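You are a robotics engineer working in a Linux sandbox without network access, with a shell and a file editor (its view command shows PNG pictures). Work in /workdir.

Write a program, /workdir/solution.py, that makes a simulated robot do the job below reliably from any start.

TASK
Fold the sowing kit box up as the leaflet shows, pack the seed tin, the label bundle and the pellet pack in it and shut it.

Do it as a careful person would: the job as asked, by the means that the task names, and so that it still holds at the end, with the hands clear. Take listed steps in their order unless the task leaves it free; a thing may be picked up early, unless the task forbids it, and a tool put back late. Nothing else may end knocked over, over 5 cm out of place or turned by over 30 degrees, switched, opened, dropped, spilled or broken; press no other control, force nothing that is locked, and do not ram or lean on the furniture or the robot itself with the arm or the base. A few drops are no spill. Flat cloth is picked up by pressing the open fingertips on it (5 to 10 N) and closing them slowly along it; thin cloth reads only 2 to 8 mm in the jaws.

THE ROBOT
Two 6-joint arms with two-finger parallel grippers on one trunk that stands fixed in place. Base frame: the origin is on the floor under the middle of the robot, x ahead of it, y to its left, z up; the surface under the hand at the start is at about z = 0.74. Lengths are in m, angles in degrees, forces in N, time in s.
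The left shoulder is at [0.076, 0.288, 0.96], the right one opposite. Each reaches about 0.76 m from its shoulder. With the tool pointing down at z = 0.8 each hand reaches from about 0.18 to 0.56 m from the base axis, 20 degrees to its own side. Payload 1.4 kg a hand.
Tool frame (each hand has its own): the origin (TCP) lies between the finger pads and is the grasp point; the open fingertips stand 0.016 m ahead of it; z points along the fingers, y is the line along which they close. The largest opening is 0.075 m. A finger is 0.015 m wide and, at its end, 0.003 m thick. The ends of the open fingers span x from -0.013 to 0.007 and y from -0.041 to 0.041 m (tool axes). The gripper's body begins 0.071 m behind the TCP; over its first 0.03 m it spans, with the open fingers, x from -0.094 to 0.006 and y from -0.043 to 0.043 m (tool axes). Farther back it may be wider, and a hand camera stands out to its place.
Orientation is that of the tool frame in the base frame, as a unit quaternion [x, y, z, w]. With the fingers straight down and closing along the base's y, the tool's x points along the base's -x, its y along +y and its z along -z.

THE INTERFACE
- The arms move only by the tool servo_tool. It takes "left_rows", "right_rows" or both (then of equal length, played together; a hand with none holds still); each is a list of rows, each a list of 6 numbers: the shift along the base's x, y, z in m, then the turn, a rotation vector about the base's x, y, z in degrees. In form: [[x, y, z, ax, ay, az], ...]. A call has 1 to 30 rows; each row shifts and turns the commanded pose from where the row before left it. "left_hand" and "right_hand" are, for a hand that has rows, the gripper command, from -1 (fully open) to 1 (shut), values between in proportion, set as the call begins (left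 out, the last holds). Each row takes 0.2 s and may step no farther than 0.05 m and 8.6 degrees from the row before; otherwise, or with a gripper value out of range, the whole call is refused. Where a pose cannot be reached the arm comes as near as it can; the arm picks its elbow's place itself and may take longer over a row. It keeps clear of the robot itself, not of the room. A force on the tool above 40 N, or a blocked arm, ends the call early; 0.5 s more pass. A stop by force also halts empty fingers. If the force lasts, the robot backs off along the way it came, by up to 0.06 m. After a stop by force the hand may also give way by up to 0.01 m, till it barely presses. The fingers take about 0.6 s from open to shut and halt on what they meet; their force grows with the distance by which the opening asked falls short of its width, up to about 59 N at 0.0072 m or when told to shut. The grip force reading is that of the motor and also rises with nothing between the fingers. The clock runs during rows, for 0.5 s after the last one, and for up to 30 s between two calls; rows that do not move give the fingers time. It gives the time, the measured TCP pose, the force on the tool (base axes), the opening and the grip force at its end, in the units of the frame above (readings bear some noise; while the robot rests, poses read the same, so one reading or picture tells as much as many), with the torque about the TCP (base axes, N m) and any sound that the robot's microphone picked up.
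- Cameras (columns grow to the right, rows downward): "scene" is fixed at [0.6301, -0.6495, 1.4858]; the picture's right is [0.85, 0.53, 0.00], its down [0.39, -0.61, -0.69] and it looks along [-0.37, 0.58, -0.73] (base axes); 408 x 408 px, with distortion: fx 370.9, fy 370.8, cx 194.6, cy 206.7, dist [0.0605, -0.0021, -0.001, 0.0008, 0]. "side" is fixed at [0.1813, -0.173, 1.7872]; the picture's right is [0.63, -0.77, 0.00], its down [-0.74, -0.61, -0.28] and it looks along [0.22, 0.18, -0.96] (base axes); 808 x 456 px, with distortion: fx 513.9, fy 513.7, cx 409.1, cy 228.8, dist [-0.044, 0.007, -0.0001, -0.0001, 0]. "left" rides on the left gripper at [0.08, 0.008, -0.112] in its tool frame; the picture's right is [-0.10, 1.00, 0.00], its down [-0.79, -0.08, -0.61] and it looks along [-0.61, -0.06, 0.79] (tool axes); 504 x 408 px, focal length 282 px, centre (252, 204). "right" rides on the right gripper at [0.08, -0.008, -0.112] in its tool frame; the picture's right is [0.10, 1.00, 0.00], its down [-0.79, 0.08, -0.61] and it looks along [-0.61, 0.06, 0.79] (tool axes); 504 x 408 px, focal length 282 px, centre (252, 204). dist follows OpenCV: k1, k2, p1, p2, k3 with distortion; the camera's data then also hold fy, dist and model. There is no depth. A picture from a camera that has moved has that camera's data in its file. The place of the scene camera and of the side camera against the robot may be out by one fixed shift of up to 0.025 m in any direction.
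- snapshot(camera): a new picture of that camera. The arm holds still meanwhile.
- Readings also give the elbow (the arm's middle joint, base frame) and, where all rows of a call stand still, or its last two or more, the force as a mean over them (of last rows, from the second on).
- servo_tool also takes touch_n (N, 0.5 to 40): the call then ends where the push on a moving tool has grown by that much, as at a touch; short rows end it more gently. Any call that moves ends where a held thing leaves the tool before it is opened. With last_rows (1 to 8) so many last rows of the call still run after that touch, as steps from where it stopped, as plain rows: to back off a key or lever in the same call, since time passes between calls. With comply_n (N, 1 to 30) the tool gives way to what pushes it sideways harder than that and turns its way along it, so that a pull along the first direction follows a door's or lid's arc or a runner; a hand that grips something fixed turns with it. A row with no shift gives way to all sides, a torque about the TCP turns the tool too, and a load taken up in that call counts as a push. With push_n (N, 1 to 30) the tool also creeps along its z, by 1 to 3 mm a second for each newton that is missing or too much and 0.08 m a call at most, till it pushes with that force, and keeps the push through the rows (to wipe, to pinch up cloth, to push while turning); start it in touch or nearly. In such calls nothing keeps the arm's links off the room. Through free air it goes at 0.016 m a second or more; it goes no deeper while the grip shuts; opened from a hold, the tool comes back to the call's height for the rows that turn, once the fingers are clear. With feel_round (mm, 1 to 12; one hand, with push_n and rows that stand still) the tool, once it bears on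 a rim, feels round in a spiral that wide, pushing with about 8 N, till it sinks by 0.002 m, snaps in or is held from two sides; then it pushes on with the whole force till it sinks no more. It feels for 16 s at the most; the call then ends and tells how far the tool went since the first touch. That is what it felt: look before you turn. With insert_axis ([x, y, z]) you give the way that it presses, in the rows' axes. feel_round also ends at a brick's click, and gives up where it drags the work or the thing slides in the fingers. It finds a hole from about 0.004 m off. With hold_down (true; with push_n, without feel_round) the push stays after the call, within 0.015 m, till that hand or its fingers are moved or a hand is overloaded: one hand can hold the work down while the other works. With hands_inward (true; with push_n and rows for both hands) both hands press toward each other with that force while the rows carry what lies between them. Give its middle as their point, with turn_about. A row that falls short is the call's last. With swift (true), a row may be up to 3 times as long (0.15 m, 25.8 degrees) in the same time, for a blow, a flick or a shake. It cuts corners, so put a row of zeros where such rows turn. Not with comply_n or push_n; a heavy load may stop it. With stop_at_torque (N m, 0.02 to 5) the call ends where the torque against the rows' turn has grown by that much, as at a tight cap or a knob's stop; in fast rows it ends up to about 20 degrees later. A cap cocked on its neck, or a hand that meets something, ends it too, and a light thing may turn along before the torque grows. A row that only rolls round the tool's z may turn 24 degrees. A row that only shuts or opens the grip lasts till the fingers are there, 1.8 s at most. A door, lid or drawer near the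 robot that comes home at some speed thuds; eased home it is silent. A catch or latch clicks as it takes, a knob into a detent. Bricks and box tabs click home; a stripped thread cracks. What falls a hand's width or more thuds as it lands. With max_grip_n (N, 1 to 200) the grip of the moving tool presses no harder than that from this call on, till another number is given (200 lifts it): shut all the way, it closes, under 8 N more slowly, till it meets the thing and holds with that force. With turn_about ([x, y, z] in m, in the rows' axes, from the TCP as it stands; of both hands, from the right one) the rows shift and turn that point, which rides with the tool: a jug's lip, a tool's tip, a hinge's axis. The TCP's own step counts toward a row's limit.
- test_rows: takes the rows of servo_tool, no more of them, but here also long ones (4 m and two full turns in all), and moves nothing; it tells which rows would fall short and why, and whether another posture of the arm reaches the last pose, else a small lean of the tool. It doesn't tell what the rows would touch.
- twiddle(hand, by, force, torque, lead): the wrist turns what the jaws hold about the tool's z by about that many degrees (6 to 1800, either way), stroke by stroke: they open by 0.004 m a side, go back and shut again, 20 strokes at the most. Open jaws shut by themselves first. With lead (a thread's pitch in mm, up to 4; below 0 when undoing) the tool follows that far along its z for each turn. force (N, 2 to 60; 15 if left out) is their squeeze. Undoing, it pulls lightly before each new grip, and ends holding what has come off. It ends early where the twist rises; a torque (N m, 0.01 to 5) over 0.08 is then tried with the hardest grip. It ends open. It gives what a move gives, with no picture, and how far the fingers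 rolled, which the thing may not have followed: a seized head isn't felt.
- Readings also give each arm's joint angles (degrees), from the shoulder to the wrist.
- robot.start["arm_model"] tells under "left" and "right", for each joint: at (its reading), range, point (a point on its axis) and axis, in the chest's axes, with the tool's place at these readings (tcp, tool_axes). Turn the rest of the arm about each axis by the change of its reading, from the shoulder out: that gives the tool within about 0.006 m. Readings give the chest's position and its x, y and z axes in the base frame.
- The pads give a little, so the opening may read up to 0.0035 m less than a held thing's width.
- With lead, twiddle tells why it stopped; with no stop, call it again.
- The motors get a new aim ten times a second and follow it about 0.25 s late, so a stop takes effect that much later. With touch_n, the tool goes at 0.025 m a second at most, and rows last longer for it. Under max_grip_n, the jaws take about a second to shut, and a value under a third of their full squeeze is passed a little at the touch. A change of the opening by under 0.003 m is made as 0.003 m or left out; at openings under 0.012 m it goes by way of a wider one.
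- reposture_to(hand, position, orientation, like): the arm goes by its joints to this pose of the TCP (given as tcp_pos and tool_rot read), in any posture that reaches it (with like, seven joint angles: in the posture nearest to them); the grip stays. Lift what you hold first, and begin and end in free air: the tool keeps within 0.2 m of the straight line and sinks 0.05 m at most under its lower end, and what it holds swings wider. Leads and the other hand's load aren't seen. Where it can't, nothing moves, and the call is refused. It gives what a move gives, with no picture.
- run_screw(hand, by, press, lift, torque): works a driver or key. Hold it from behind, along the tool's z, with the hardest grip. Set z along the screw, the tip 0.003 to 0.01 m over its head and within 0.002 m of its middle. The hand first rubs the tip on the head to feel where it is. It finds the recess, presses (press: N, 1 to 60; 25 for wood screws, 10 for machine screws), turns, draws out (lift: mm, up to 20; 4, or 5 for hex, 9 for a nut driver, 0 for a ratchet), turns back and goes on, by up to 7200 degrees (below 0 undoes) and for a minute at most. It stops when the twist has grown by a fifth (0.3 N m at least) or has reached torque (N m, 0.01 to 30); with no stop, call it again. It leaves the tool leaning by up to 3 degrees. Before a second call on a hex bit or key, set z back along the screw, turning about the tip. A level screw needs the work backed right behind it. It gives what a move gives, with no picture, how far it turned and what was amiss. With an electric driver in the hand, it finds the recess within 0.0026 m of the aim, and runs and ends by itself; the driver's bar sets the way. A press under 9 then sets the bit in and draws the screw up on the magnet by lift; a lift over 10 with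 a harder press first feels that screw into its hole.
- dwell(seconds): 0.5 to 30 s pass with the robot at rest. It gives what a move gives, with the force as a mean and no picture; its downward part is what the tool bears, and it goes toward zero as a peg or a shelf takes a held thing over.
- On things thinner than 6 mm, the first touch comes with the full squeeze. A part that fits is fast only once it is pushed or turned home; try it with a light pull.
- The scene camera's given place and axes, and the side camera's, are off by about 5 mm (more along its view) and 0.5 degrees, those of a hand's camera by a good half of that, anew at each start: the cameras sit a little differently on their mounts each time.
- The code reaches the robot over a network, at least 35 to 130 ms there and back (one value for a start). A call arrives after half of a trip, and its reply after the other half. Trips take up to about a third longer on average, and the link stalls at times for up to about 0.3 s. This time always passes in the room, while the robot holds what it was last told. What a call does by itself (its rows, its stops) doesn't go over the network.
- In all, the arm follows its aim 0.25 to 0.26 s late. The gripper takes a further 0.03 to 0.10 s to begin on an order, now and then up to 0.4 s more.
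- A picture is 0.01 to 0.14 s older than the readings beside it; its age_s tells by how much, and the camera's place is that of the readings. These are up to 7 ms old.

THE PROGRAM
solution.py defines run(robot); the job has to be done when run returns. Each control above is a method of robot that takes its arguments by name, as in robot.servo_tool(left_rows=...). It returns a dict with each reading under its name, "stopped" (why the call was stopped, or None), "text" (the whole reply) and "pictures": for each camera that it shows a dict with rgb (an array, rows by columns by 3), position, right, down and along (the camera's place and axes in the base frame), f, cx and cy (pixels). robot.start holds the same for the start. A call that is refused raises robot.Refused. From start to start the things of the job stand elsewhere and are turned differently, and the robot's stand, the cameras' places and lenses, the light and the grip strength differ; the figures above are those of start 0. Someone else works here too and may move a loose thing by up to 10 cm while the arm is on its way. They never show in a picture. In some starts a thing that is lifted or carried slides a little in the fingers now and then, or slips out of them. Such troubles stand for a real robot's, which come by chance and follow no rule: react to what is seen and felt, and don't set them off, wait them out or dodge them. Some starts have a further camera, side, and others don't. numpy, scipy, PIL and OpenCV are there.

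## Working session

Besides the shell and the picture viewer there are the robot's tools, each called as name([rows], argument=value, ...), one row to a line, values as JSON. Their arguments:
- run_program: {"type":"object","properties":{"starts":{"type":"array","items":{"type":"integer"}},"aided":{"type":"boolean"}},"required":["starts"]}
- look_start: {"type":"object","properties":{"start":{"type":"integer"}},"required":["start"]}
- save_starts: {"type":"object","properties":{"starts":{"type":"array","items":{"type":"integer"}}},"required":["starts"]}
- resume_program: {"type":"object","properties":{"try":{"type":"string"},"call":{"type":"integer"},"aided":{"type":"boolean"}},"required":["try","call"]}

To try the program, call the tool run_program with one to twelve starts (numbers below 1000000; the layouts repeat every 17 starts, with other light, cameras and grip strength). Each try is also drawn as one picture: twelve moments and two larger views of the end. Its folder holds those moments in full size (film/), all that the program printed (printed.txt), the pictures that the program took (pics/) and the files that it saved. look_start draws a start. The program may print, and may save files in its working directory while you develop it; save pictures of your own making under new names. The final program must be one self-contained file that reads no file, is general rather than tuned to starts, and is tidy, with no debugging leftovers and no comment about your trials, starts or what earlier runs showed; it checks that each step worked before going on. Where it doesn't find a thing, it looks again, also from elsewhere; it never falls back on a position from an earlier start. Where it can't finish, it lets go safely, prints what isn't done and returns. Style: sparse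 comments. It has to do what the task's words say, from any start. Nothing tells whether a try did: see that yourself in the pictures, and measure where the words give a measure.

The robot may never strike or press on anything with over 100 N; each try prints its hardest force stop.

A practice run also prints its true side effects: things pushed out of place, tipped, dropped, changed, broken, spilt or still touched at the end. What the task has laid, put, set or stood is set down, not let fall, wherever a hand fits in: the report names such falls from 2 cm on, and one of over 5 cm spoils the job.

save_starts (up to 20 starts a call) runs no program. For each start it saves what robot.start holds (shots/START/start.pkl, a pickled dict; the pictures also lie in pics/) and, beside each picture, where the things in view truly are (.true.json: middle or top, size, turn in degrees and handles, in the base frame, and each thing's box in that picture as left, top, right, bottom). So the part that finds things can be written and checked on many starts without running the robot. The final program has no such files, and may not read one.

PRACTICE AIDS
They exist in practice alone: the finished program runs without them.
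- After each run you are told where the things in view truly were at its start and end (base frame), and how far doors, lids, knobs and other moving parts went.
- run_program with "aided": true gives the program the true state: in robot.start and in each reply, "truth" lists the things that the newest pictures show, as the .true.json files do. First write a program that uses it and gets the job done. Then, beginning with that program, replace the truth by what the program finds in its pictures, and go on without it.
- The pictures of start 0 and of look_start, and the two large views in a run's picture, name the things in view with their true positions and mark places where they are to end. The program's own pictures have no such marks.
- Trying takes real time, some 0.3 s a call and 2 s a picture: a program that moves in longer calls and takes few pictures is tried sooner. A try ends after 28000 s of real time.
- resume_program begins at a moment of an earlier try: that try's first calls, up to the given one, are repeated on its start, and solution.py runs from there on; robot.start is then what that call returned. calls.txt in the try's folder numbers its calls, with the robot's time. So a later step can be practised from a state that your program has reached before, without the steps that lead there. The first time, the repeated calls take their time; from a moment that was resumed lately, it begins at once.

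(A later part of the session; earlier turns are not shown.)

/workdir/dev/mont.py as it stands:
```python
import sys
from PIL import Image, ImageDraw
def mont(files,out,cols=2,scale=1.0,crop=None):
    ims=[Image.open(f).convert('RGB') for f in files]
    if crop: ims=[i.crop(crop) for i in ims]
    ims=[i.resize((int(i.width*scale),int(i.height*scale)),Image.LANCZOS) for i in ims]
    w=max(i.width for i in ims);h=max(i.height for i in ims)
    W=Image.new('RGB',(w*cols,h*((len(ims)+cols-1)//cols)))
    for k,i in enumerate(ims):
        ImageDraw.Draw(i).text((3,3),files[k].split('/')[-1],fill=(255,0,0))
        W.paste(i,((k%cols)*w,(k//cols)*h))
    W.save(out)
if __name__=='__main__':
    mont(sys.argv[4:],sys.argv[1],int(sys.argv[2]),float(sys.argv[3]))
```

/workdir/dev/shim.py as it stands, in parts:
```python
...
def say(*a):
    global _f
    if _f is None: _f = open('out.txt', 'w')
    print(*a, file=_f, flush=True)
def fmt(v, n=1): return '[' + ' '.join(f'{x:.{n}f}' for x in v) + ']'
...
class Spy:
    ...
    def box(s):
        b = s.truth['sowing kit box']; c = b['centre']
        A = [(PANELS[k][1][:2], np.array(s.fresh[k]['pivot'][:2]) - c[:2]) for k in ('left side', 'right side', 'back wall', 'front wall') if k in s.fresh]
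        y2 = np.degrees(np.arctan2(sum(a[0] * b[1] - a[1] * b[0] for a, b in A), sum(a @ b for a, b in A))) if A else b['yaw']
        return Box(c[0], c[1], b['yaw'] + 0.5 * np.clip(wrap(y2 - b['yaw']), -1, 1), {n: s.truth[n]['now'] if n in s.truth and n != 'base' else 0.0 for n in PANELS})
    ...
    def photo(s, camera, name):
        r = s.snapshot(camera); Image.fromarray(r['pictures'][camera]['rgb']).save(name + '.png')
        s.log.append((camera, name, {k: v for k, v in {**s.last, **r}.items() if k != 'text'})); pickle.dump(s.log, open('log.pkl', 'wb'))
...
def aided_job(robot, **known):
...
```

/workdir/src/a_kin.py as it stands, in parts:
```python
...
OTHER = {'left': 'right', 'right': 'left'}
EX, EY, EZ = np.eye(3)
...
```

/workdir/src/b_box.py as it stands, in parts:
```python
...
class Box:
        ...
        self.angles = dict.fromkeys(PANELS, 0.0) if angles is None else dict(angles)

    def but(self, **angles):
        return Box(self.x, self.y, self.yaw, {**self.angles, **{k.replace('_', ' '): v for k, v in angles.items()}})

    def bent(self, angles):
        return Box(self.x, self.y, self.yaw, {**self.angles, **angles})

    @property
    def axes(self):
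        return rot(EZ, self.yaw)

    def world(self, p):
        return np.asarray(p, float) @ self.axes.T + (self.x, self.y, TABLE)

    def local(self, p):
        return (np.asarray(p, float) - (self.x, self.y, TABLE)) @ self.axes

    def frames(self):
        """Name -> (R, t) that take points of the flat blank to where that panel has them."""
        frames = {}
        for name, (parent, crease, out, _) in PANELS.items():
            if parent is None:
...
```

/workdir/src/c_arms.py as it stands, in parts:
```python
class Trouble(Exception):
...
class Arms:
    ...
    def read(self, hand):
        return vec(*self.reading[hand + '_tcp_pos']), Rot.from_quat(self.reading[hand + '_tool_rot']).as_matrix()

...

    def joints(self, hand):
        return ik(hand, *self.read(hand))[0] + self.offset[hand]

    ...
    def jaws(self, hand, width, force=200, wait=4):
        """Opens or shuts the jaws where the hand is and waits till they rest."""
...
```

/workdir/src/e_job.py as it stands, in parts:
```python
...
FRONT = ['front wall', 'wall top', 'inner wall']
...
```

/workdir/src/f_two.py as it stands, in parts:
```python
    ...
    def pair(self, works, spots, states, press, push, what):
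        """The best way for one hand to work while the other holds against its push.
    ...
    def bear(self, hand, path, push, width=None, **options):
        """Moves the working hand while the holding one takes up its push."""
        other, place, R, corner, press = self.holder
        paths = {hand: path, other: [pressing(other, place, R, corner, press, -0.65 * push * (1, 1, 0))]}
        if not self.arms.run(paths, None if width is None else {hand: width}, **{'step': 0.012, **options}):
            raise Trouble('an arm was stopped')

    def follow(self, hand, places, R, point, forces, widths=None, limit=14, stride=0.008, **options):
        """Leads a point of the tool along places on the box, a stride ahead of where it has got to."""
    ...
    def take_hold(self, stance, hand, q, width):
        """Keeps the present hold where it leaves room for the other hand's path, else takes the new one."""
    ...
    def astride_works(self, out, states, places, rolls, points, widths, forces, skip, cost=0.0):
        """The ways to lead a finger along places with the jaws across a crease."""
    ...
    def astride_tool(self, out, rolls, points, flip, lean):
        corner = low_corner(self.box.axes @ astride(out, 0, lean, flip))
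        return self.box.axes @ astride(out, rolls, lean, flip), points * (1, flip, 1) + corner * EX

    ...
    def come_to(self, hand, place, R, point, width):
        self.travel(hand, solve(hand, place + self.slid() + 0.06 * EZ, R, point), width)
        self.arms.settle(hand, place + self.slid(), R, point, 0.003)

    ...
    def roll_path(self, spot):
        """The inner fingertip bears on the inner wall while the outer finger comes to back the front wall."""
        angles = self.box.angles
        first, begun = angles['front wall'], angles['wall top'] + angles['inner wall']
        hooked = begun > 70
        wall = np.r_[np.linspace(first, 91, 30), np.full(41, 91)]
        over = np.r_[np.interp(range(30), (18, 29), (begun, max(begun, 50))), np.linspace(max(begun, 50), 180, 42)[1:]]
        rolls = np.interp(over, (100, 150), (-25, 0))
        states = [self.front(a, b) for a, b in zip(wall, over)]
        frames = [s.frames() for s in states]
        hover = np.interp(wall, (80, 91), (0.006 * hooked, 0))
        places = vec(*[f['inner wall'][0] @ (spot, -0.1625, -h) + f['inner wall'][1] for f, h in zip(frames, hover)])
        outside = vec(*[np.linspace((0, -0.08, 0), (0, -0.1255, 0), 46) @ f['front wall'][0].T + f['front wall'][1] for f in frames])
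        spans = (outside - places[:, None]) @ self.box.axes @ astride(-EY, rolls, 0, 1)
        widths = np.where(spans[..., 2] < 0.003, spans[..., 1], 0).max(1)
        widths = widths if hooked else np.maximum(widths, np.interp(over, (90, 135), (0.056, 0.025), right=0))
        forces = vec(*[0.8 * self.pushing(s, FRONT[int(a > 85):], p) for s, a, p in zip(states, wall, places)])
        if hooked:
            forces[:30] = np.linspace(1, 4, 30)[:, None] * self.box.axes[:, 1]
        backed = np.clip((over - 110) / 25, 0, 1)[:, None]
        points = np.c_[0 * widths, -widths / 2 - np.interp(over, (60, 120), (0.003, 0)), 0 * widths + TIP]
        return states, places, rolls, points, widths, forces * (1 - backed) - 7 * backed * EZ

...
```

View /workdir/runs/041_start0/film.png

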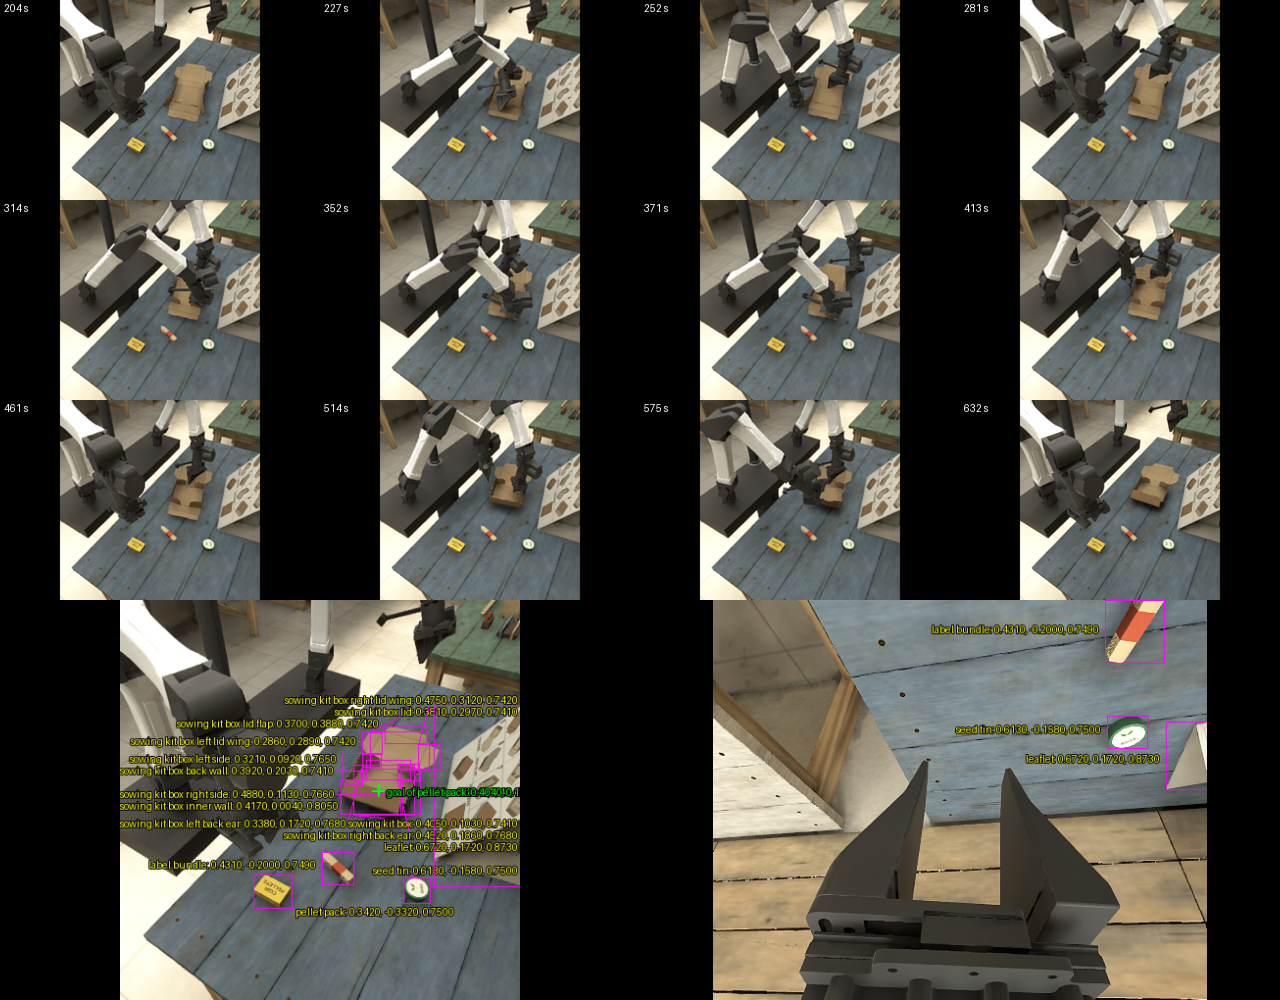

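```bash
cd /workdir && cat > oe <<'E'
#!/bin/bash
# log (latest, or of run $1) with the err lines joined to their calls
cat $(ls -d /workdir/runs/$1* | tail -1)/out.txt | python3 -c "
import sys,re
out=[]
for l in sys.stdin:
    l=l.rstrip()
    if l.startswith('      err') and out: out[-1]+=' |'+re.sub(r'slid \[-?0 -?0 0\] ','',l[5:]).replace('-0.0','0').replace('.0 ',' ')
    else: out.append(l)
print('\n'.join(re.sub(r'-0\b(?!\.)','0',l)[:230] for l in out))"
E
./oe 037 | sed -n '/^roll/,$p' | cut -c1-220 | sed 's/L\[[^]]*\] w0 f\[[^]]*\] //' | tail -40; for r in 038 039 040; do echo == $r; ./oe $r | cut -c1-200 | tail -22; done
```

```text
roll right -1 -10 hold left [0.0 40.0 3.0] [0.18 0.64 0.74]
#180 R[4 -166 116] w56 f[-2 0 0]
#181 R[5 -166 60] w56 f[0 1 -1]
#182 R[3 -151 58] w56 f[0 -1 0] FW=49 WT=2 LFE=77 RFE=81 | err 0 0 [2 -3 1] ff [0 1 -0.8] felt [-0.1 0.3 -0.3]
#183 R[2 -144 59] w56 f[0 1 0] FW=53 IW=22 LS=77 LFE=78 RS=82 RFE=82 | err 2 2 [3 1 4] slid [0 1 0] ff [0 1.2 -0.9] felt [-0.1 -0.3 0.7]
#184 R[3 -133 64] w56 f[0 0 1] FW=62 LFE=81 RFE=84 | err 4 4 [2 0 3] slid [0 1 0] ff [0 1.3 -1.0] felt [-0.1 -0.4 1.2]
#185 R[4 -122 69] w56 f[0 1 1] FW=69 LFE=84 RFE=85 | err 6 6 [1 0 1] slid [0 1 0] ff [0 1.4 -1.1] felt [0.2 0 1.0]
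#186 R[4 -112 70] w56 f[2 1 1] FW=76 LFE=86 RFE=87 | err 8 8 [2 1 0] slid [0 1 0] ff [0 1.5 -1.3] felt [0.4 0.7 0.7]
#187 R[5 -100 71] w56 f[1 1 -1] FW=83 WT=3 IW=23 LFE=88 RFE=88 | err 10 10 [0 0 -2] slid [-1 0 0] ff [0 1.6 -1.6] felt [0.4 1.1 -0.1]
#188 R[6 -91 70] w56 f[1 1 -1] FW=88 WT=4 IW=25 LFE=89 RFE=89 | err 13 13 [-1 0 -4] ff [0 1.7 -1.9] felt [0.4 1.5 -1.2]
#189 R[6 -84 65] w56 f[3 2 -4] FW=91 WT=7 IW=32 LFE=91 RFE=91 | err 16 15 [-1 2 -2] slid [-1 0 0] ff [0 0.9 -2.9] felt [0.5 1.5 -2.9]
#190 R[6 -80 61] w56 f[1 1 -4] WT=10 IW=40 LFE=92 | err 18 17 [-2 3 -1] slid [-1 0 0] ff [0 0.4 -3.4] felt [0.7 1.6 -4.0]
#191 R[6 -75 56] w56 f[1 2 -4] WT=14 IW=47 LFE=93 RFE=96 | err 20 19 [-2 3 0] slid [-1 -1 0] ff [0 -0.2 -3.7] felt [0.4 1.6 -4.5]
#192 R[6 -76 55] w56 f[2 2 -7] IW=51 | err 24 21 [-2 6 -2] slid [-1 0 0] ff [0 -1.3 -4.4] felt [0.6 1.8 -6.4]
#193 R[6 -74 52] w56 f[1 2 -6] WT=13 IW=62 RFE=95 | err 28 25 [-1 6 -3] ff [0 -1.9 -4.5] felt [0.8 2.3 -8.0]
#194 R[6 -74 47] w56 f[2 3 -6] WT=11 IW=76 LS=78 LFE=92 RFE=94 | err 31 29 [-1 6 -2] slid [-1 0 0] ff [0 -2.4 -4.4] felt [0.8 2.7 -8.8]
#195 R[6 -71 46] w51 f[1 2 -8] WT=12 IW=84 LS=79 | err 35 33 [-2 4 -4] slid [-1 -1 0] ff [0 -3.2 -4.1] felt [0.9 2.8 -10.1]
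#196 R[6 -70 45] w48 f[1 3 -9] IW=91 LS=80 RS=81 RFE=93 | err 38 35 [-2 3 -6] slid [-1 -1 0] ff [0 -3.1 -4.2] felt [0.9 3.3 -11.9]
#197 R[7 -62 39] w45 f[2 3 -10] IW=99 LS=81 LFE=91 RS=82 RFE=92 | err 40 37 [-3 -5 -3] slid [-1 -1 0] ff [0 -2.4 -4.6] felt [0.8 3.1 -12.1]
#198 R[7 -54 32] w42 f[0 1 -10] IW=105 LS=82 RFE=91 | err 42 40 [-3 -12 2] slid [-1 0 0] ff [0 -1.6 -5.0] felt [0.1 1.5 -10.5]
#199 R[7 -56 31] w37 f[-1 1 -12] FW=90 WT=14 IW=111 LS=83 LFE=90 RS=83 RFE=90 | err 45 43 [-1 -9 1] ff [0 0 -6.0] felt [-0.2 1.7 -10.8]
#200 R[7 -59 29] w30 f[1 2 -9] WT=20 IW=115 LS=84 RS=84 | err 48 46 [-2 -6 0] ff [0 0 -6.0] felt [-0.4 1.1 -10.7]
#201 R[7 -63 28] w24 f[0 2 -10] WT=27 IW=117 LS=85 RS=85 | err 52 49 [-2 -3 -2] ff [0 0 -6.0] felt [-0.2 0.6 -11.4]
#202 R[7 -66 27] w17 f[3 2 -12] WT=35 IW=122 LS=86 RS=86 | err 58 54 [-2 -1 -4] ff [0 0 -6.0] felt [0 0.7 -12.5]
#203 R[7 -69 26] w9 f[-2 0 -14] FW=91 WT=50 IW=126 LS=87 RS=87 | err 64 62 [-1 1 -4] slid [0 1 0] ff [0 0 -6.0] felt [-0.2 1 -13.6]
#204 R[7 -70 24] w8 f[-1 1 -13] WT=57 IW=122 LS=88 RS=88 | err 70 67 [-1 -1 -5] ff [0 0 -6.0] felt [-0.2 1.2 -14.7]
#205 R[7 -70 24] w8 f[0 1 -15] WT=58 | err 70 67 [-2 -1 -4] slid [-1 0 0] ff [0 0 -6.0] felt [-0.2 1.6 -15.7]
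#206 R[7 -70 24] w8 f[-2 -2 -17] | err 70 68 [-1 -1 -4] ff [0 0 -6.0] felt [-0.3 1.7 -16.6]
#207 R[7 -70 23] w8 f[3 2 -18] IW=121 | err 70 68 [-2 -1 -4] ff [0 0 -6.0] felt [-0.2 2 -17.6]
#208 R[7 -71 23] w8 f[2 2 -19] | err 70 69 [-2 0 -4] ff [0 0 -6.0] felt [-0.2 2.1 -18.5]
#209 R[7 -71 23] w8 f[1 0 -18]
#210 R[7 -71 23] w8 f[1 0 -19]
jaws 0.0081
#211 R[1 -71 70] w50 f[1 1 1] FW=52 WT=32 IW=71 LS=86 LFE=84 RFE=86 box 398 87 15.9
== box 398 87 15.9 FW=52 WT=32 IW=71 LS=86 LFE=84 LBE=83 RS=88 RFE=86 RBE=81
#213 FW=51 box 395 88 15.8
#214 L[51 290 243] w0 f[-2 1 1]
#215 R[-158 -444 243] w50 f[-1 0 0]  box 395 88 15.9
== box 395 88 15.9 FW=51 WT=32 IW=71 LS=86 LFE=84 LBE=83 RS=88 RFE=86 RBE=81
== 038
#17 L[-7 103 2] w0 f[-1 2 -9] R[-23 -62 77] w52 f[0 -1 0] | err 16 20 [-6 -25 -23] slid [-1 0 0] ff [0 7.2 3.3] felt [0.2 0.5 -0.9]
#18 L[-7 103 2] w0 f[0 1 -10] R[-28 -76 53] w45 f[1 2 -4] FW=28 WT=36 IW=87 LS=87 LFE=79 RFE=81 | err 31 28 [-3 1 -3] slid [-1 0 0] ff [0 7.3 -1.8] felt [0.1 1.9 -5.6]
#19 L[-7 101 2] w0 f[0 0 -10] R[-36 -88 32] w41 f[-1 2 -3] FW=8 WT=40 IW=99 LFE=77 RFE=79 box 394 88 15.8 | err 36 55 [5 14 16] slid [-1 -2 0] ff [0 5.9 -4.1] felt [-1.5 0.9 -3.1]
#20 L[-5 102 2] w0 f[0 1 -9] R[-36 -95 28] w22 f[2 -2 -12] FW=0 WT=39 IW=100 LS=89 LFE=72 | err 66 70 [7 24 -2] slid [1 0 0] ff [0 0 -8.0] felt [1.1 -1.7 -12.4]
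#21 R[-36 -95 28] w20 f[-1 -5 -8] IW=101
#22 R[-36 -94 28] w20 f[1 -6 -9] IW=102 LFE=73
jaws 0.0204
#23 L[-6 103 74] w0 f[1 0 0] FW=4 WT=38 IW=104 BW=-4 LS=88 LFE=76 box 394 88 15.8 tilt5
#24 L[42 -91 127] w0 f[0 1 1] FW=5 WT=36 IW=108 LS=89 LFE=77 box 394 87 15.8 tilt5
#25 L[43 -93 66] w0 f[0 1 0] IW=110 LFE=78
#26 L[40 -87 48] w0 f[-1 1 -2] IW=111 RS=89 box 394 87 15.9 tilt5
#27 L[40 -85 45] w0 f[0 2 -6] WT=37 IW=112 LS=90 LFE=79 RS=91 RFE=80
#28 L[40 -84 43] w0 f[0 1 -12]  box 394 87 16.0 tilt5
#29 L[40 -84 43] w0 f[1 2 -11] WT=38 IW=113 LFE=80
#30 L[40 -84 43] w0 f[1 2 -12]
#31 R[-35 -89 27] w13 f[0 -2 -8] IW=114
#32 R[-35 -89 27] w13 f[-1 -3 -8]  box 394 87 16.1 tilt5
#33 L[39 -83 45] w0 f[0 0 -6] R[-30 -74 79] w40 f[0 1 0] FW=6 WT=32 IW=71 BW=-1 LS=86 LFE=74 box 394 88 15.8
#34 L[38 -82 121] w0 f[1 0 1] FW=14 BW=0 RS=89 RFE=79
#35 L[54 290 245] w0 f[-1 1 0]
#36 R[-156 -444 243] w40 f[0 1 0]  box 394 88 15.9
== box 394 88 15.9 FW=14 WT=32 IW=71 LS=86 LFE=74 LBE=82 RS=89 RFE=79 RBE=81
== 039
#11 L[-8 102 1] w0 f[-2 1 -9] R[-30 -77 45] w52 f[1 1 -1] FW=66 WT=34 IW=78 LFE=90 | err 19 19 [-1 -1 -3] slid [-1 0 0] ff [0 2.3 -1.1] felt [1.3 1.6 -3.0]
#12 L[-9 101 1] w0 f[-2 1 -10] R[-31 -72 45] w38 f[2 2 -6] FW=70 IW=88 LS=90 LFE=88 RS=90 | err 40 38 [-1 1 -2] slid [-2 -1 0] ff [0 1.1 -5.1] felt [1.6 0.4 -7.5]
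#13 L[-9 102 1] w0 f[-2 1 -9] R[-31 -72 45] w33 f[2 1 -13] FW=76 WT=12 IW=111 LFE=91 | err 45 41 [-1 3 -6] slid [-2 0 0] ff [0 0 -8.0] felt [2.9 -0.2 -13.1]
#14 L[-9 103 1] w0 f[-2 2 -9] R[-31 -71 45] w32 f[3 0 -12] WT=13 RS=91 | err 45 41 [0 3 -6] slid [-2 1 0] ff [0 0 -8.0] felt [2.9 -0.2 -13.2]
#15 R[-31 -72 39] w10 f[-1 -2 -6] FW=90 WT=41 IW=127 LS=91 LFE=90 RS=92
#16 R[-31 -72 39] w10 f[-1 -1 -7]
jaws 0.01
#17 L[-10 104 75] w0 f[2 1 0] WT=42
#18 L[41 -70 127] w0 f[0 0 0] WT=44 IW=126
#19 L[41 -71 66] w0 f[1 -1 -2]
#20 L[39 -68 55] w0 f[0 -1 -2] WT=45
#21 L[34 -52 28] w0 f[-1 -1 -2] WT=46 IW=125
#22 L[34 -51 26] w0 f[0 1 -10]
#23 L[35 -50 25] w0 f[1 0 -10]  box 395 88 15.9
#24 L[35 -50 25] w0 f[1 0 -10]
#25 R[-37 -72 27] w12 f[-1 -3 -4] RS=91 box 394 87 16.9
#26 R[-37 -72 27] w12 f[-2 -2 -4]
#27 L[35 -49 28] w0 f[0 0 -2] R[-31 -65 95] w40 f[1 0 1] FW=86 WT=39 IW=107 LS=90 LFE=89 RS=90 box 394 86 16.8
#28 L[34 -47 122] w0 f[-2 0 0] FW=52 WT=26 IW=74 LS=86 LFE=84 RS=89 box 394 85 16.3
#29 L[57 294 245] w0 f[-1 0 -1]
#30 R[-159 -439 243] w40 f[2 -1 1]  box 394 85 16.2
== box 394 85 16.2 FW=52 WT=26 IW=74 LS=86 LFE=84 LBE=82 RS=89 RFE=86 RBE=81
== 040
== box 398 86 15.9 FW=91 WT=58 IW=121 LS=88 LFE=90 LBE=83 RS=88 RFE=90 RBE=81
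#2 R[7 -71 23] w8 f[1 0 -19]
grip 25 43.1
#3 R[7 -71 23] w8 f[2 1 -20]  box 398 86 16.0
#4 R[7 -71 23] w8 f[2 1 -19]
grip 18 43.2
#5 R[7 -70 22] w8 f[4 2 -22] WT=59
#6 R[7 -70 22] w8 f[3 2 -22]
grip 14 43.3
#7 R[7 -70 22] w8 f[5 2 -25] FW=90 IW=120
#8 R[7 -70 22] w8 f[4 2 -24]
grip 11 43.8
#9 R[7 -71 22] w8 f[5 2 -27]
#10 R[7 -71 20] w8 f[6 3 -30]
#13 R[10 -62 5] w27 f[0 0 -1] FW=88 WT=47 IW=109 LBE=82 box 398 81 15.8 stopped in row 1 (right hand): the force on the tool passed its limit at 40 N (the readings are from after the stop); the
#14 R[10 -62 13] w26 f[-1 0 -1] FW=89 WT=46 IW=110 BW=3 box 397 79 15.1 tilt3 stopped in row 1 (right hand): the held thing left the tool; the commanded pose is now the measured one
```

```bash
cd /workdir && python - <<'E'
import re
s=open('src/f_two.py').read()
s=s.replace("""        rolls = np.interp(over, (100, 150), (-25, 0))
""","""        rolls = np.interp(over, (100, 150, 180), (-25, 0, 8))
""")
s=s.replace("""(spot, -0.1625, -h) + f['inner wall'][1] for f, h in zip(frames, hover)])""","""(spot, y, -h) + f['inner wall'][1] for f, h, y in zip(frames, hover, np.interp(over, (90, 150), (-0.165, -0.17)))])""")
s=s.replace("forces * (1 - backed) - 7 * backed * EZ","forces * (1 - backed) - 4 * backed * EZ")
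open('src/f_two.py','w').write(s)
E
cat > dev/t4.py <<'E'
def run(robot):
    spy,job=aided_job(robot)
    self=job;arms=job.arms
    holds=[(0,0.04),(0.03,0.04),(-0.03,0.04),(0,0.1)]
    spot=0
    path = [a[::10] for a in self.roll_path(spot)]
    works=[(w[0],w[1]*4,*w[2:]) for w in self.astride_works(-EY, *path, FRONT + ['left front ear', 'right front ear', 'base'])]
    (hand, flip, lean, q), stance, total = self.pair(works, holds, path[0], 14, path[5][3], 'the front wall')
    states, places, rolls, points, widths, forces = self.roll_path(spot)
    say('roll', round(total, 1), hand, flip, lean, spot, 'hold', stance[0], fmt(self.box.local(stance[1]) * 1e3), fmt(widths[::5] * 1e3, 0))
    self.take_hold(stance, hand, q, 0.04)
    R, point = self.astride_tool(-EY, rolls, points, flip, lean)
    self.come_to(hand, places[0] - 0.014 * self.box.axes[:, 1] + 0.004 * EZ, R[0], point[0], widths[0])
    at = self.follow(hand, places, R, point, forces, widths, limit=20, max_grip_n=22)
    say('jaws', arms.jaws(hand, 0.004, 22), arms.reading[hand + '_grip_force'])
    spy.photo('scene','a');spy.photo(hand,'b');spy.photo(OTHER[hand],'c')
E
./mk dev/t4.py 0 041 324 && head -3 /tmp/dry/out.txt
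```

```text
dry ok, calls 34
== box 398 87 15.9 FW=50 WT=1 IW=21 LS=86 LFE=84 LBE=82 RS=88 RFE=86 RBE=81
roll 12.7 right -1 -10 0 hold left [0.0 100.0 3.0] [56 56 56 56 56 56 56 56 56 49 39 34 28 21 14]
#326 R[-32 40 76] w0 f[0 0 0]
```

resume_program(try="runs/041_start0", call=324, aided=true)

```text
start 0: the program crashed; ended at 591 s after 24 calls; force stops 0; side effects: kit box front is still touched; kit box inner is still touched; picture: runs/042_start0/film.png
truly, at the start (base frame, m): sowing kit box middle [0.406, 0.093, 0.741], turned 16.0 degrees; seed tin middle [0.613, -0.158, 0.75], turned 118.0 degrees; sowing kit box inside top [0.406, 0.094, 0.743], turned 16.0 degrees; label bundle middle [0.431, -0.2, 0.749], turned -17.0 degrees; pellet pack middle [0.342, -0.332, 0.75], turned -178.0 degrees; sowing kit box left side middle [0.305, 0.063, 0.741], turned to -0.0 degrees (shut 90.0, open 0.0); sowing kit box left back ear middle [0.277, 0.159, 0.741], turned to 0.0 degrees (shut 90.0, open 0.0); sowing kit box left front ear middle [0.334, -0.036, 0.741], turned to -0.0 degrees (shut 90.0, open 0.0); sowing kit box back wall middle [0.378, 0.189, 0.741], turned to -0.0 degrees (shut 90.0, open 0.0); sowing kit box front wall middle [0.435, -0.004, 0.741], turned to -0.0 degrees (shut 90.0, open 0.0); sowing kit box wall top middle [0.442, -0.03, 0.741], turned to -0.0 degrees (shut 90.0, open 0.0); sowing kit box inner wall middle [0.45, -0.056, 0.741], turned to 0.0 degrees (shut 90.0, open 0.0); sowing kit box right side middle [0.508, 0.122, 0.741], turned to -0.0 degrees (shut 90.0, open 0.0); sowing kit box left lid wing middle [0.258, 0.257, 0.741], turned to 0.0 degrees (shut 90.0, open 0.0); sowing kit box lid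 middle [0.351, 0.281, 0.741], turned to 0.0 degrees (shut 90.0, open 0.0); sowing kit box right back ear middle [0.479, 0.218, 0.741], turned to 0.0 degrees (shut 90.0, open 0.0)
truly, at the end (base frame, m): sowing kit box middle [0.398, 0.089, 0.741], turned 16.0 degrees; seed tin middle [0.613, -0.158, 0.75], turned 118.0 degrees; sowing kit box inside top [0.397, 0.09, 0.743], turned 16.0 degrees; label bundle middle [0.431, -0.2, 0.749], turned -17.0 degrees; pellet pack middle [0.342, -0.332, 0.75], turned -178.0 degrees; sowing kit box wall top middle [0.418, 0.017, 0.791], turned to 61.4 degrees (shut 90.0, open 0.0); sowing kit box inner wall middle [0.411, 0.041, 0.785], turned to 48.3 degrees (shut 90.0, open 0.0); sowing kit box back wall middle [0.37, 0.186, 0.741], turned to 0.0 degrees (shut 90.0, open 0.0); sowing kit box front wall middle [0.419, 0.015, 0.766], turned to 88.8 degrees (shut 90.0, open 0.0); sowing kit box left back ear middle [0.322, 0.147, 0.767], turned to 82.4 degrees (shut 90.0, open 0.0); sowing kit box right front ear middle [0.469, 0.033, 0.767], turned to 89.6 degrees (shut 90.0, open 0.0); sowing kit box left front ear middle [0.366, 0.004, 0.768], turned to 92.0 degrees (shut 90.0, open 0.0); sowing kit box right back ear middle [0.43, 0.179, 0.767], turned to 80.7 degrees (shut 90.0, open 0.0); sowing kit box lid middle [0.344, 0.277, 0.741], turned to -0.0 degrees (shut 90.0, open 0.0); sowing kit box right side middle [0.477, 0.112, 0.766], turned to 87.3 degrees (shut 90.0, open 0.0); sowing kit box left side middle [0.318, 0.066, 0.766], turned to 85.9 degrees (shut 90.0, open 0.0)
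truly, parts that move: sowing kit box left side turns from 90 (shut) to 0 (open) degrees: -0 at the start, -0 to 87.8 on the way, 85.9 at the end; sowing kit box left back ear turns from 90 (shut) to 0 (open) degrees: 0 at the start, 0 to 82.6 on the way, 82.4 at the end; sowing kit box left front ear turns from 90 (shut) to 0 (open) degrees: -0 at the start, -0 to 113.3 on the way, 92 at the end; sowing kit box back wall turns from 90 (shut) to 0 (open) degrees: -0 at the start, -0.1 to 10.5 on the way, 0 at the end; sowing kit box front wall turns from 90 (shut) to 0 (open) degrees: -0 at the start, -0 to 94.6 on the way, 88.8 at the end; sowing kit box wall top turns from 90 (shut) to 0 (open) degrees: -0 at the start, -0 to 61.4 on the way, 61.4 at the end; sowing kit box inner wall turns from 90 (shut) to 0 (open) degrees: 0 at the start, 0 to 48.3 on the way, 48.3 at the end; sowing kit box right side turns from 90 (shut) to 0 (open) degrees: -0 at the start, -0 to 89.2 on the way, 87.3 at the end
Traceback (most recent call last):
  File "solution.py", line 996, in run
    at = self.follow(hand, places, R, point, forces, widths, limit=20, max_grip_n=22)
  File "solution.py", line 586, in follow
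    self.bear(hand, [aim], felt, None if widths is None else widths[goal], **options)
    ~~~~~~~~~^^^^^^^^^^^^^^^^^^^^^^^^^^^^^^^^^^^^^^^^^^^^^^^^^^^^^^^^^^^^^^^^^^^^^^^^
  File "solution.py", line 577, in bear
    raise Trouble('an arm was stopped')
<run_path>.Trouble: an arm was stopped
```

```bash
cd /workdir && ./oe | sed 's/L\[[^]]*\] w0 f\[[^]]*\] //' | cut -c1-200 | tail -32
```

```text
== box 398 87 15.9 FW=50 WT=1 IW=21 LS=86 LFE=84 LBE=82 RS=88 RFE=86 RBE=81
roll 12.7 right -1 -10 0 hold left [0.0 100.0 3.0] [56 56 56 56 56 56 56 56 56 49 39 34 28 21 14]
#326 R[-31 37 75] w0 f[1 0 1]
#327 R[-157 -445 246] w0 f[-1 0 -1]
#328 L[-2 94 77] w0 f[-1 0 0]
#329 L[0 93 18] w0 f[1 1 -1]
#330 L[-7 99 3] w0 f[1 -1 -1]
#331  box 398 87 16.0
#332 R[6 -168 131] w56 f[1 -1 0]  box 398 87 15.9
#333 R[7 -168 72] w56 f[0 0 -1]  box 398 87 15.8
#334 R[7 -167 70] w56 f[1 0 -1]
#335 R[6 -151 65] w56 f[1 -1 0] LS=85 | err 0 1 [0 0 -2] ff [0 0.9 -0.9] felt [-0.2 0.8 -1.4]
#336 R[6 -143 70] w56 f[-1 0 1] FW=56 | err 5 5 [0 1 -1] ff [0 0.6 0.2] felt [-0.2 0.9 -0.9]
#337 R[6 -134 73] w56 f[2 1 0] FW=62 LS=84 LFE=85 RFE=87 | err 9 10 [0 -1 -2] ff [0 0.5 1.1] felt [-0.1 0.6 -0.6]
#338 R[7 -122 78] w56 f[3 1 0] FW=69 BW=1 LFE=86 box 398 87 15.8 tilt1 | err 14 15 [-2 -2 -4] slid [-1 0 0] ff [0 0.7 2.1] felt [0.1 0.7 -0.3]
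#339 R[7 -108 81] w56 f[1 1 0] FW=76 WT=2 IW=22 LFE=87 RFE=88 | err 19 20 [-2 -3 -6] ff [0 1.3 2.6] felt [0.3 1.2 -0.8]
#340 R[7 -95 78] w56 f[3 0 -1] FW=84 WT=3 IW=24 BW=0 LFE=89 RFE=89 box 398 87 15.8 | err 23 24 [-1 -3 -3] ff [0 1.9 1.0] felt [0 1.9 -2.3]
#341 R[4 -96 61] w56 f[4 0 -2] FW=88 WT=5 IW=28 | err 27 25 [1 11 9] slid [0 -1 0] ff [0 0.5 -2.2] felt [-0.1 2 -4.1]
#342 R[4 -91 61] w56 f[-2 2 -1] FW=90 WT=6 LFE=90 RFE=90 | err 28 27 [1 9 8] slid [0 -1 0] ff [0 0.3 -2.6] felt [-0.3 2.6 -3.5]
#343 R[4 -88 59] w56 f[1 2 -3] FW=91 WT=8 IW=32 | err 30 28 [1 10 7] slid [0 -1 0] ff [0 -0.4 -3.3] felt [0 3.4 -4.3]
#344 R[4 -86 58] w56 f[0 3 -4] WT=10 IW=36 LFE=91 | err 32 31 [0 10 5] slid [-1 -2 0] ff [0 -1.3 -4.1] felt [0.2 4.1 -5.2]
#345 R[4 -83 54] w56 f[1 3 -6] WT=14 IW=45 RS=87 box 398 87 15.9 | err 36 35 [0 10 2] slid [-1 -2 0] ff [0 -3.3 -4.9] felt [0.1 3.9 -6.5]
#346 R[4 -80 50] w56 f[3 3 -6] WT=23 IW=47 LFE=92 | err 40 38 [1 10 -1] slid [-1 -2 0] ff [0 -4.4 -4.5] felt [0.3 4.8 -7.5]
#347 R[4 -73 42] w53 f[1 3 -5] WT=47 IW=46 LFE=94 RFE=93 | err 43 44 [0 5 2] slid [-1 -2 0] ff [0 -5.1 -4.0] felt [0.6 4.7 -7.2]
#348 R[6 -58 39] w39 f[-1 0 -1] FW=89 WT=61 IW=48 LS=86 LFE=92 RFE=90 box 398 89 16.0 stopped in row 2 (right hand): the held thing left the tool; the commanded pose is now the measured one
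```

```bash
cd /workdir && python - <<'E'
s=open('src/f_two.py').read()
s=s.replace("""        if not self.arms.run(paths, None if width is None else {hand: width}, **{'step': 0.012, **options}):
            raise Trouble('an arm was stopped')
""","""        for _ in range(3):
            if self.arms.run(paths, None if width is None else {hand: width}, **{'step': 0.012, **options}):
                return
            if not self.arms.lost:
                break
            paths[hand] = path[-1:]
        raise Trouble('an arm was stopped')
""")
open('src/f_two.py','w').write(s)
s=open('src/c_arms.py').read()
s=s.replace("""    def joints(self, hand):
        return ik""","""    @property
    def lost(self):
        \"\"\"Whether the last call ended because what was between the fingers left them.\"\"\"
        return 'left the tool' in str(self.reading['stopped'])

    def joints(self, hand):
        return ik""")
open('src/c_arms.py','w').write(s)
import pickle,glob
st=pickle.load(open(glob.glob('runs/042*/states.pkl')[0],'rb'))
print(st[348]['reading'].keys(), st[348]['reading']['stopped'])
E
cat runs/042*/calls.txt | tail -2 | cut -c1-600
```

```text
dict_keys(['stopped', 't', 'left_tcp_pos', 'left_tool_rot', 'left_force', 'left_ft_torque', 'left_width', 'left_grip_force', 'left_joint angles', 'left_elbow', 'right_tcp_pos', 'right_tool_rot', 'right_force', 'right_ft_torque', 'right_width', 'right_grip_force', 'right_joint angles', 'right_elbow', "left joints allow a turn about the tool's z of", "right joints allow a turn about the tool's z of", 'chest position', 'chest axes', 'stopped in row 2 (right hand)']) stopped in row 2 (right hand): the held thing left the tool; the commanded pose is now the measured one
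347 589.2 s servo_tool
348 591.2 s servo_tool
```

```bash
cd /workdir && ./mk dev/t4.py 0 041 324
```

```text
dry ok, calls 34
```

resume_program(try="runs/041_start0", call=324, aided=true)

```text
start 0: the program ran to its end; ended at 618 s after 50 calls; force stops 0; side effects: kit box front is still touched; kit box inner is still touched; kit box back is still touched; picture: runs/043_start0/film.png
truly, at the start (base frame, m): sowing kit box middle [0.406, 0.093, 0.741], turned 16.0 degrees; seed tin middle [0.613, -0.158, 0.75], turned 118.0 degrees; sowing kit box inside top [0.406, 0.094, 0.743], turned 16.0 degrees; label bundle middle [0.431, -0.2, 0.749], turned -17.0 degrees; pellet pack middle [0.342, -0.332, 0.75], turned -178.0 degrees; sowing kit box left side middle [0.305, 0.063, 0.741], turned to -0.0 degrees (shut 90.0, open 0.0); sowing kit box left back ear middle [0.277, 0.159, 0.741], turned to 0.0 degrees (shut 90.0, open 0.0); sowing kit box left front ear middle [0.334, -0.036, 0.741], turned to -0.0 degrees (shut 90.0, open 0.0); sowing kit box back wall middle [0.378, 0.189, 0.741], turned to -0.0 degrees (shut 90.0, open 0.0); sowing kit box front wall middle [0.435, -0.004, 0.741], turned to -0.0 degrees (shut 90.0, open 0.0); sowing kit box wall top middle [0.442, -0.03, 0.741], turned to -0.0 degrees (shut 90.0, open 0.0); sowing kit box inner wall middle [0.45, -0.056, 0.741], turned to 0.0 degrees (shut 90.0, open 0.0); sowing kit box right side middle [0.508, 0.122, 0.741], turned to -0.0 degrees (shut 90.0, open 0.0); sowing kit box left lid wing middle [0.258, 0.257, 0.741], turned to 0.0 degrees (shut 90.0, open 0.0); sowing kit box lid middle [0.351, 0.281, 0.741], turned to 0.0 degrees (shut 90.0, open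 0.0); sowing kit box right back ear middle [0.479, 0.218, 0.741], turned to 0.0 degrees (shut 90.0, open 0.0)
truly, at the end (base frame, m): sowing kit box middle [0.398, 0.091, 0.742], turned 16.0 degrees; seed tin middle [0.613, -0.158, 0.75], turned 118.0 degrees; sowing kit box inside top [0.398, 0.092, 0.744], turned 16.0 degrees; label bundle middle [0.431, -0.2, 0.749], turned -17.0 degrees; pellet pack middle [0.342, -0.332, 0.75], turned -178.0 degrees; sowing kit box inner wall middle [0.418, 0.024, 0.769], turned to 111.3 degrees (shut 90.0, open 0.0); sowing kit box front wall middle [0.42, 0.018, 0.767], turned to 90.5 degrees (shut 90.0, open 0.0); sowing kit box back wall middle [0.37, 0.187, 0.741], turned to 0.5 degrees (shut 90.0, open 0.0); sowing kit box wall top middle [0.419, 0.021, 0.792], turned to 68.7 degrees (shut 90.0, open 0.0); sowing kit box right front ear middle [0.469, 0.035, 0.767], turned to 90.0 degrees (shut 90.0, open 0.0); sowing kit box left back ear middle [0.324, 0.149, 0.766], turned to 82.3 degrees (shut 90.0, open 0.0); sowing kit box left front ear middle [0.369, 0.006, 0.767], turned to 90.0 degrees (shut 90.0, open 0.0); sowing kit box right back ear middle [0.429, 0.181, 0.765], turned to 80.6 degrees (shut 90.0, open 0.0); sowing kit box lid middle [0.343, 0.279, 0.742], turned to 0.0 degrees (shut 90.0, open 0.0); sowing kit box right side middle [0.477, 0.114, 0.766], turned to 89.8 degrees (shut 90.0, open 0.0); sowing kit box left side middle [0.32, 0.068, 0.766], turned to 89.2 degrees (shut 90.0, open 0.0)
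truly, parts that move: sowing kit box left side turns from 90 (shut) to 0 (open) degrees: -0 at the start, -0 to 90 on the way, 89.2 at the end; sowing kit box left back ear turns from 90 (shut) to 0 (open) degrees: 0 at the start, 0 to 82.5 on the way, 82.3 at the end; sowing kit box left front ear turns from 90 (shut) to 0 (open) degrees: -0 at the start, -0 to 94.8 on the way, 90 at the end; sowing kit box back wall turns from 90 (shut) to 0 (open) degrees: -0 at the start, -0 to 2 on the way, 0.5 at the end; sowing kit box front wall turns from 90 (shut) to 0 (open) degrees: -0 at the start, -0 to 90.7 on the way, 90.5 at the end; sowing kit box wall top turns from 90 (shut) to 0 (open) degrees: -0 at the start, -0 to 97.1 on the way, 68.7 at the end; sowing kit box inner wall turns from 90 (shut) to 0 (open) degrees: 0 at the start, 0 to 111.3 on the way, 111.3 at the end; sowing kit box right side turns from 90 (shut) to 0 (open) degrees: -0 at the start, -0 to 90 on the way, 89.8 at the end
```

```bash
cd /workdir && ./oe | sed 's/L\[[^]]*\] w0 f\[[^]]*\] //' | cut -c1-200 | tail -n +20
```

```text
#343 R[3 -92 62] w56 f[1 0 -1] FW=90 LFE=90 RFE=90 | err 27 26 [2 7 9] slid [0 -1 0] ff [0 0.5 -2.2] felt [-0.3 2.1 -2.9]
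#344 R[3 -89 60] w56 f[-1 2 -3] FW=91 WT=7 IW=31 | err 29 27 [2 10 7] slid [0 -1 0] ff [0 0 -2.9] felt [-0.1 3.1 -3.4]
#345 R[3 -88 60] w56 f[2 4 -2] WT=8 IW=33 LFE=91 | err 30 28 [2 9 6] slid [0 -1 0] ff [0 -0.4 -3.3] felt [-0.1 3.8 -3.5]
#346 R[3 -85 58] w56 f[1 3 -3] WT=11 IW=38 | err 32 32 [2 8 5] slid [0 -2 0] ff [0 -1.3 -4.1] felt [0.1 4.3 -4.2]
#347 R[3 -83 54] w56 f[0 4 -5] WT=14 IW=44 RS=87 box 398 87 15.9 | err 37 34 [2 11 0] slid [-1 -2 0] ff [0 -3.6 -4.8] felt [1 4.8 -6.9]
#348 R[3 -78 50] w56 f[-1 4 -4] WT=27 IW=46 LFE=92 RFE=91 | err 39 39 [1 7 1] slid [-1 -2 0] ff [0 -4.1 -4.6] felt [1.3 5.4 -7.2]
#349 R[5 -68 43] w50 f[1 3 -4] WT=48 IW=44 LFE=94 RFE=92 | err 44 43 [0 2 -1] slid [-1 -3 0] ff [0 -5.3 -3.8] felt [1.1 4.2 -6.6]
#350 R[6 -60 40] w44 f[3 2 -3] WT=58 LS=85 LFE=95 | err 48 47 [-2 -2 -2] slid [-1 -2 0] ff [0 -5.9 -2.8] felt [0.2 1.9 -5.6]
#351 R[6 -55 38] w38 f[2 3 -5] WT=62 IW=47 LS=86 box 398 87 16.0 | err 51 49 [-1 -6 -4] slid [-1 -1 0] ff [0 -3.8 -2.8] felt [0 2.7 -5.8]
#352 R[6 -54 37] w38 f[3 4 -5] WT=66 RS=88 | err 53 50 [-1 -8 -5] slid [-1 -2 0] ff [0 -2.2 -3.2] felt [0.2 3.8 -7.1]
#353 R[6 -56 35] w36 f[0 3 -6] WT=68 IW=49 LS=87 LFE=94 | err 54 51 [-1 -7 -5] slid [-1 -2 0] ff [0 -1.4 -3.4] felt [-0.1 4 -7.7]
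#354 R[6 -57 31] w33 f[-2 3 -5] FW=90 WT=76 IW=51 LS=88 LFE=93 | err 55 53 [-1 -7 -2] slid [-1 -2 0] ff [0 -0.6 -3.7] felt [-0.3 3.8 -7.8]
#355 R[7 -61 30] w29 f[-3 -1 -2] FW=87 WT=86 IW=52 LS=89 LFE=89 RS=89 RFE=89 box 398 89 16.0 stopped in row 1 (right hand): the held thing left the tool; the commanded pose is now the measured one
#356 R[4 -57 18] w33 f[-1 3 -2] FW=90 WT=95 IW=49 LS=90 LFE=90 RS=90 RFE=90 box 398 90 16.1 | err 57 57 [2 -10 9] slid [2 -3 0] ff [0 0 -4.0] felt [-0.2 2.5 -4.9]
#357 R[4 -61 15] w25 f[0 2 -4] FW=89 WT=97 IW=58 | err 61 60 [2 -8 6] slid [1 -2 0] ff [0 0 -4.0] felt [-0.3 0.9 -3.4]
#358 R[6 -65 18] w22 f[-1 0 1] FW=88 WT=86 IW=76 stopped in row 1 (right hand): the held thing left the tool; the commanded pose is now the measured one
#359 R[5 -65 15] w22 f[0 -1 -2] FW=89 WT=88 IW=75 | err 64 63 [4 -6 4] slid [4 0 0] ff [0 0 -4.0] felt [-0.6 0 -2.1]
#360 R[5 -66 16] w20 f[-1 0 -3] FW=90 WT=80 IW=84 | err 67 63 [3 -9 1] slid [4 0 0] ff [0 0 -4.0] felt [0.4 -1.2 -2.4]
#361 R[5 -66 16] w20 f[-3 -2 -3] WT=79 IW=86 | err 67 64 [1 -8 1] slid [2 0 0] ff [0 0 -4.0] felt [0.8 -2.2 -2.2]
#362 R[6 -69 17] w18 f[0 -1 -2] WT=76 IW=91 BW=1 box 398 90 16.1 tilt1 | err 68 65 [1 -7 0] slid [2 0 0] ff [0 0 -4.0] felt [1.2 -3.1 -2.3]
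#363 R[6 -70 18] w17 f[0 -1 -3] WT=73 IW=96 | err 69 66 [1 -5 -2] slid [3 1 0] ff [0 0 -4.0] felt [1.1 -3.9 -2.6]
#364 R[6 -72 20] w16 f[1 -1 -3] WT=71 IW=101 BW=2 box 398 91 16.2 tilt2 | err 70 67 [1 -5 -5] slid [3 2 0] ff [0 0 -4.0] felt [1.5 -4.2 -3.9]
#365 R[6 -74 17] w15 f[3 -1 -4] WT=69 IW=104 BW=1 box 398 91 16.2 tilt1 | err 70 68 [0 -3 -1] slid [3 2 0] ff [0 0 -4.0] felt [1.9 -4.4 -4.2]
#366 R[6 -75 16] w15 f[2 -1 -4] IW=106 BW=0 box 398 91 16.2 | err 70 69 [0 -2 0] slid [2 2 0] ff [0 0 -4.0] felt [2 -4.5 -4.0]
#367 R[6 -76 15] w14 f[0 -3 -6] IW=107 | err 70 69 [0 -2 1] slid [2 1 0] ff [0 0 -4.0] felt [1.6 -4.4 -3.7]
#368 R[6 -76 15] w14 f[4 -1 -3] IW=108 | err 70 69 [0 -2 0] slid [2 1 0] ff [0 0 -4.0] felt [1.6 -4.4 -3.6]
#369 R[6 -77 15] w14 f[0 -4 -4] WT=70 LS=89 | err 70 70 [0 -1 0] slid [2 1 0] ff [0 0 -4.0] felt [1.3 -4.3 -3.5]
#370 R[6 -77 16] w11 f[6 -2 -4] WT=69 IW=111
#371 R[6 -77 16] w11 f[2 -2 -3]  box 398 91 16.2 tilt1
jaws 0.0107 24.1
```

```bash
cd /workdir && python dev/mont.py pics/m.png 3 1.3 runs/043*/a.png runs/043*/b.png runs/043*/c.png; tail -3 runs/043*/calls.txt; python - <<'E'
import pickle,glob
st=pickle.load(open(glob.glob('/workdir/runs/043*/states.pkl')[0],'rb'))
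k=max(st);print(k)
for n in('wall top','inner wall','front wall'): print(st[k]['truth'][n])
E
```

```text
372 617.2 s snapshot
373 617.4 s snapshot
374 617.7 s snapshot
374
{'name': 'sowing kit box wall top', 'centre': [0.419, 0.021, 0.792], 'moves': 'turns', 'axis': [-0.96, -0.28, 0.0], 'pivot': [0.42, 0.018, 0.791], 'now': 68.7, 'shut_open': [90.0, 0.0]}
{'name': 'sowing kit box inner wall', 'centre': [0.418, 0.024, 0.769], 'handles': [[0.418, 0.023, 0.754]], 'moves': 'turns', 'axis': [-0.96, -0.28, 0.0], 'pivot': [0.418, 0.024, 0.793], 'now': 111.3, 'shut_open': [90.0, 0.0]}
{'name': 'sowing kit box front wall', 'centre': [0.42, 0.018, 0.767], 'moves': 'turns', 'axis': [-0.96, -0.28, 0.0], 'pivot': [0.42, 0.017, 0.743], 'now': 90.5, 'shut_open': [90.0, 0.0]}
```

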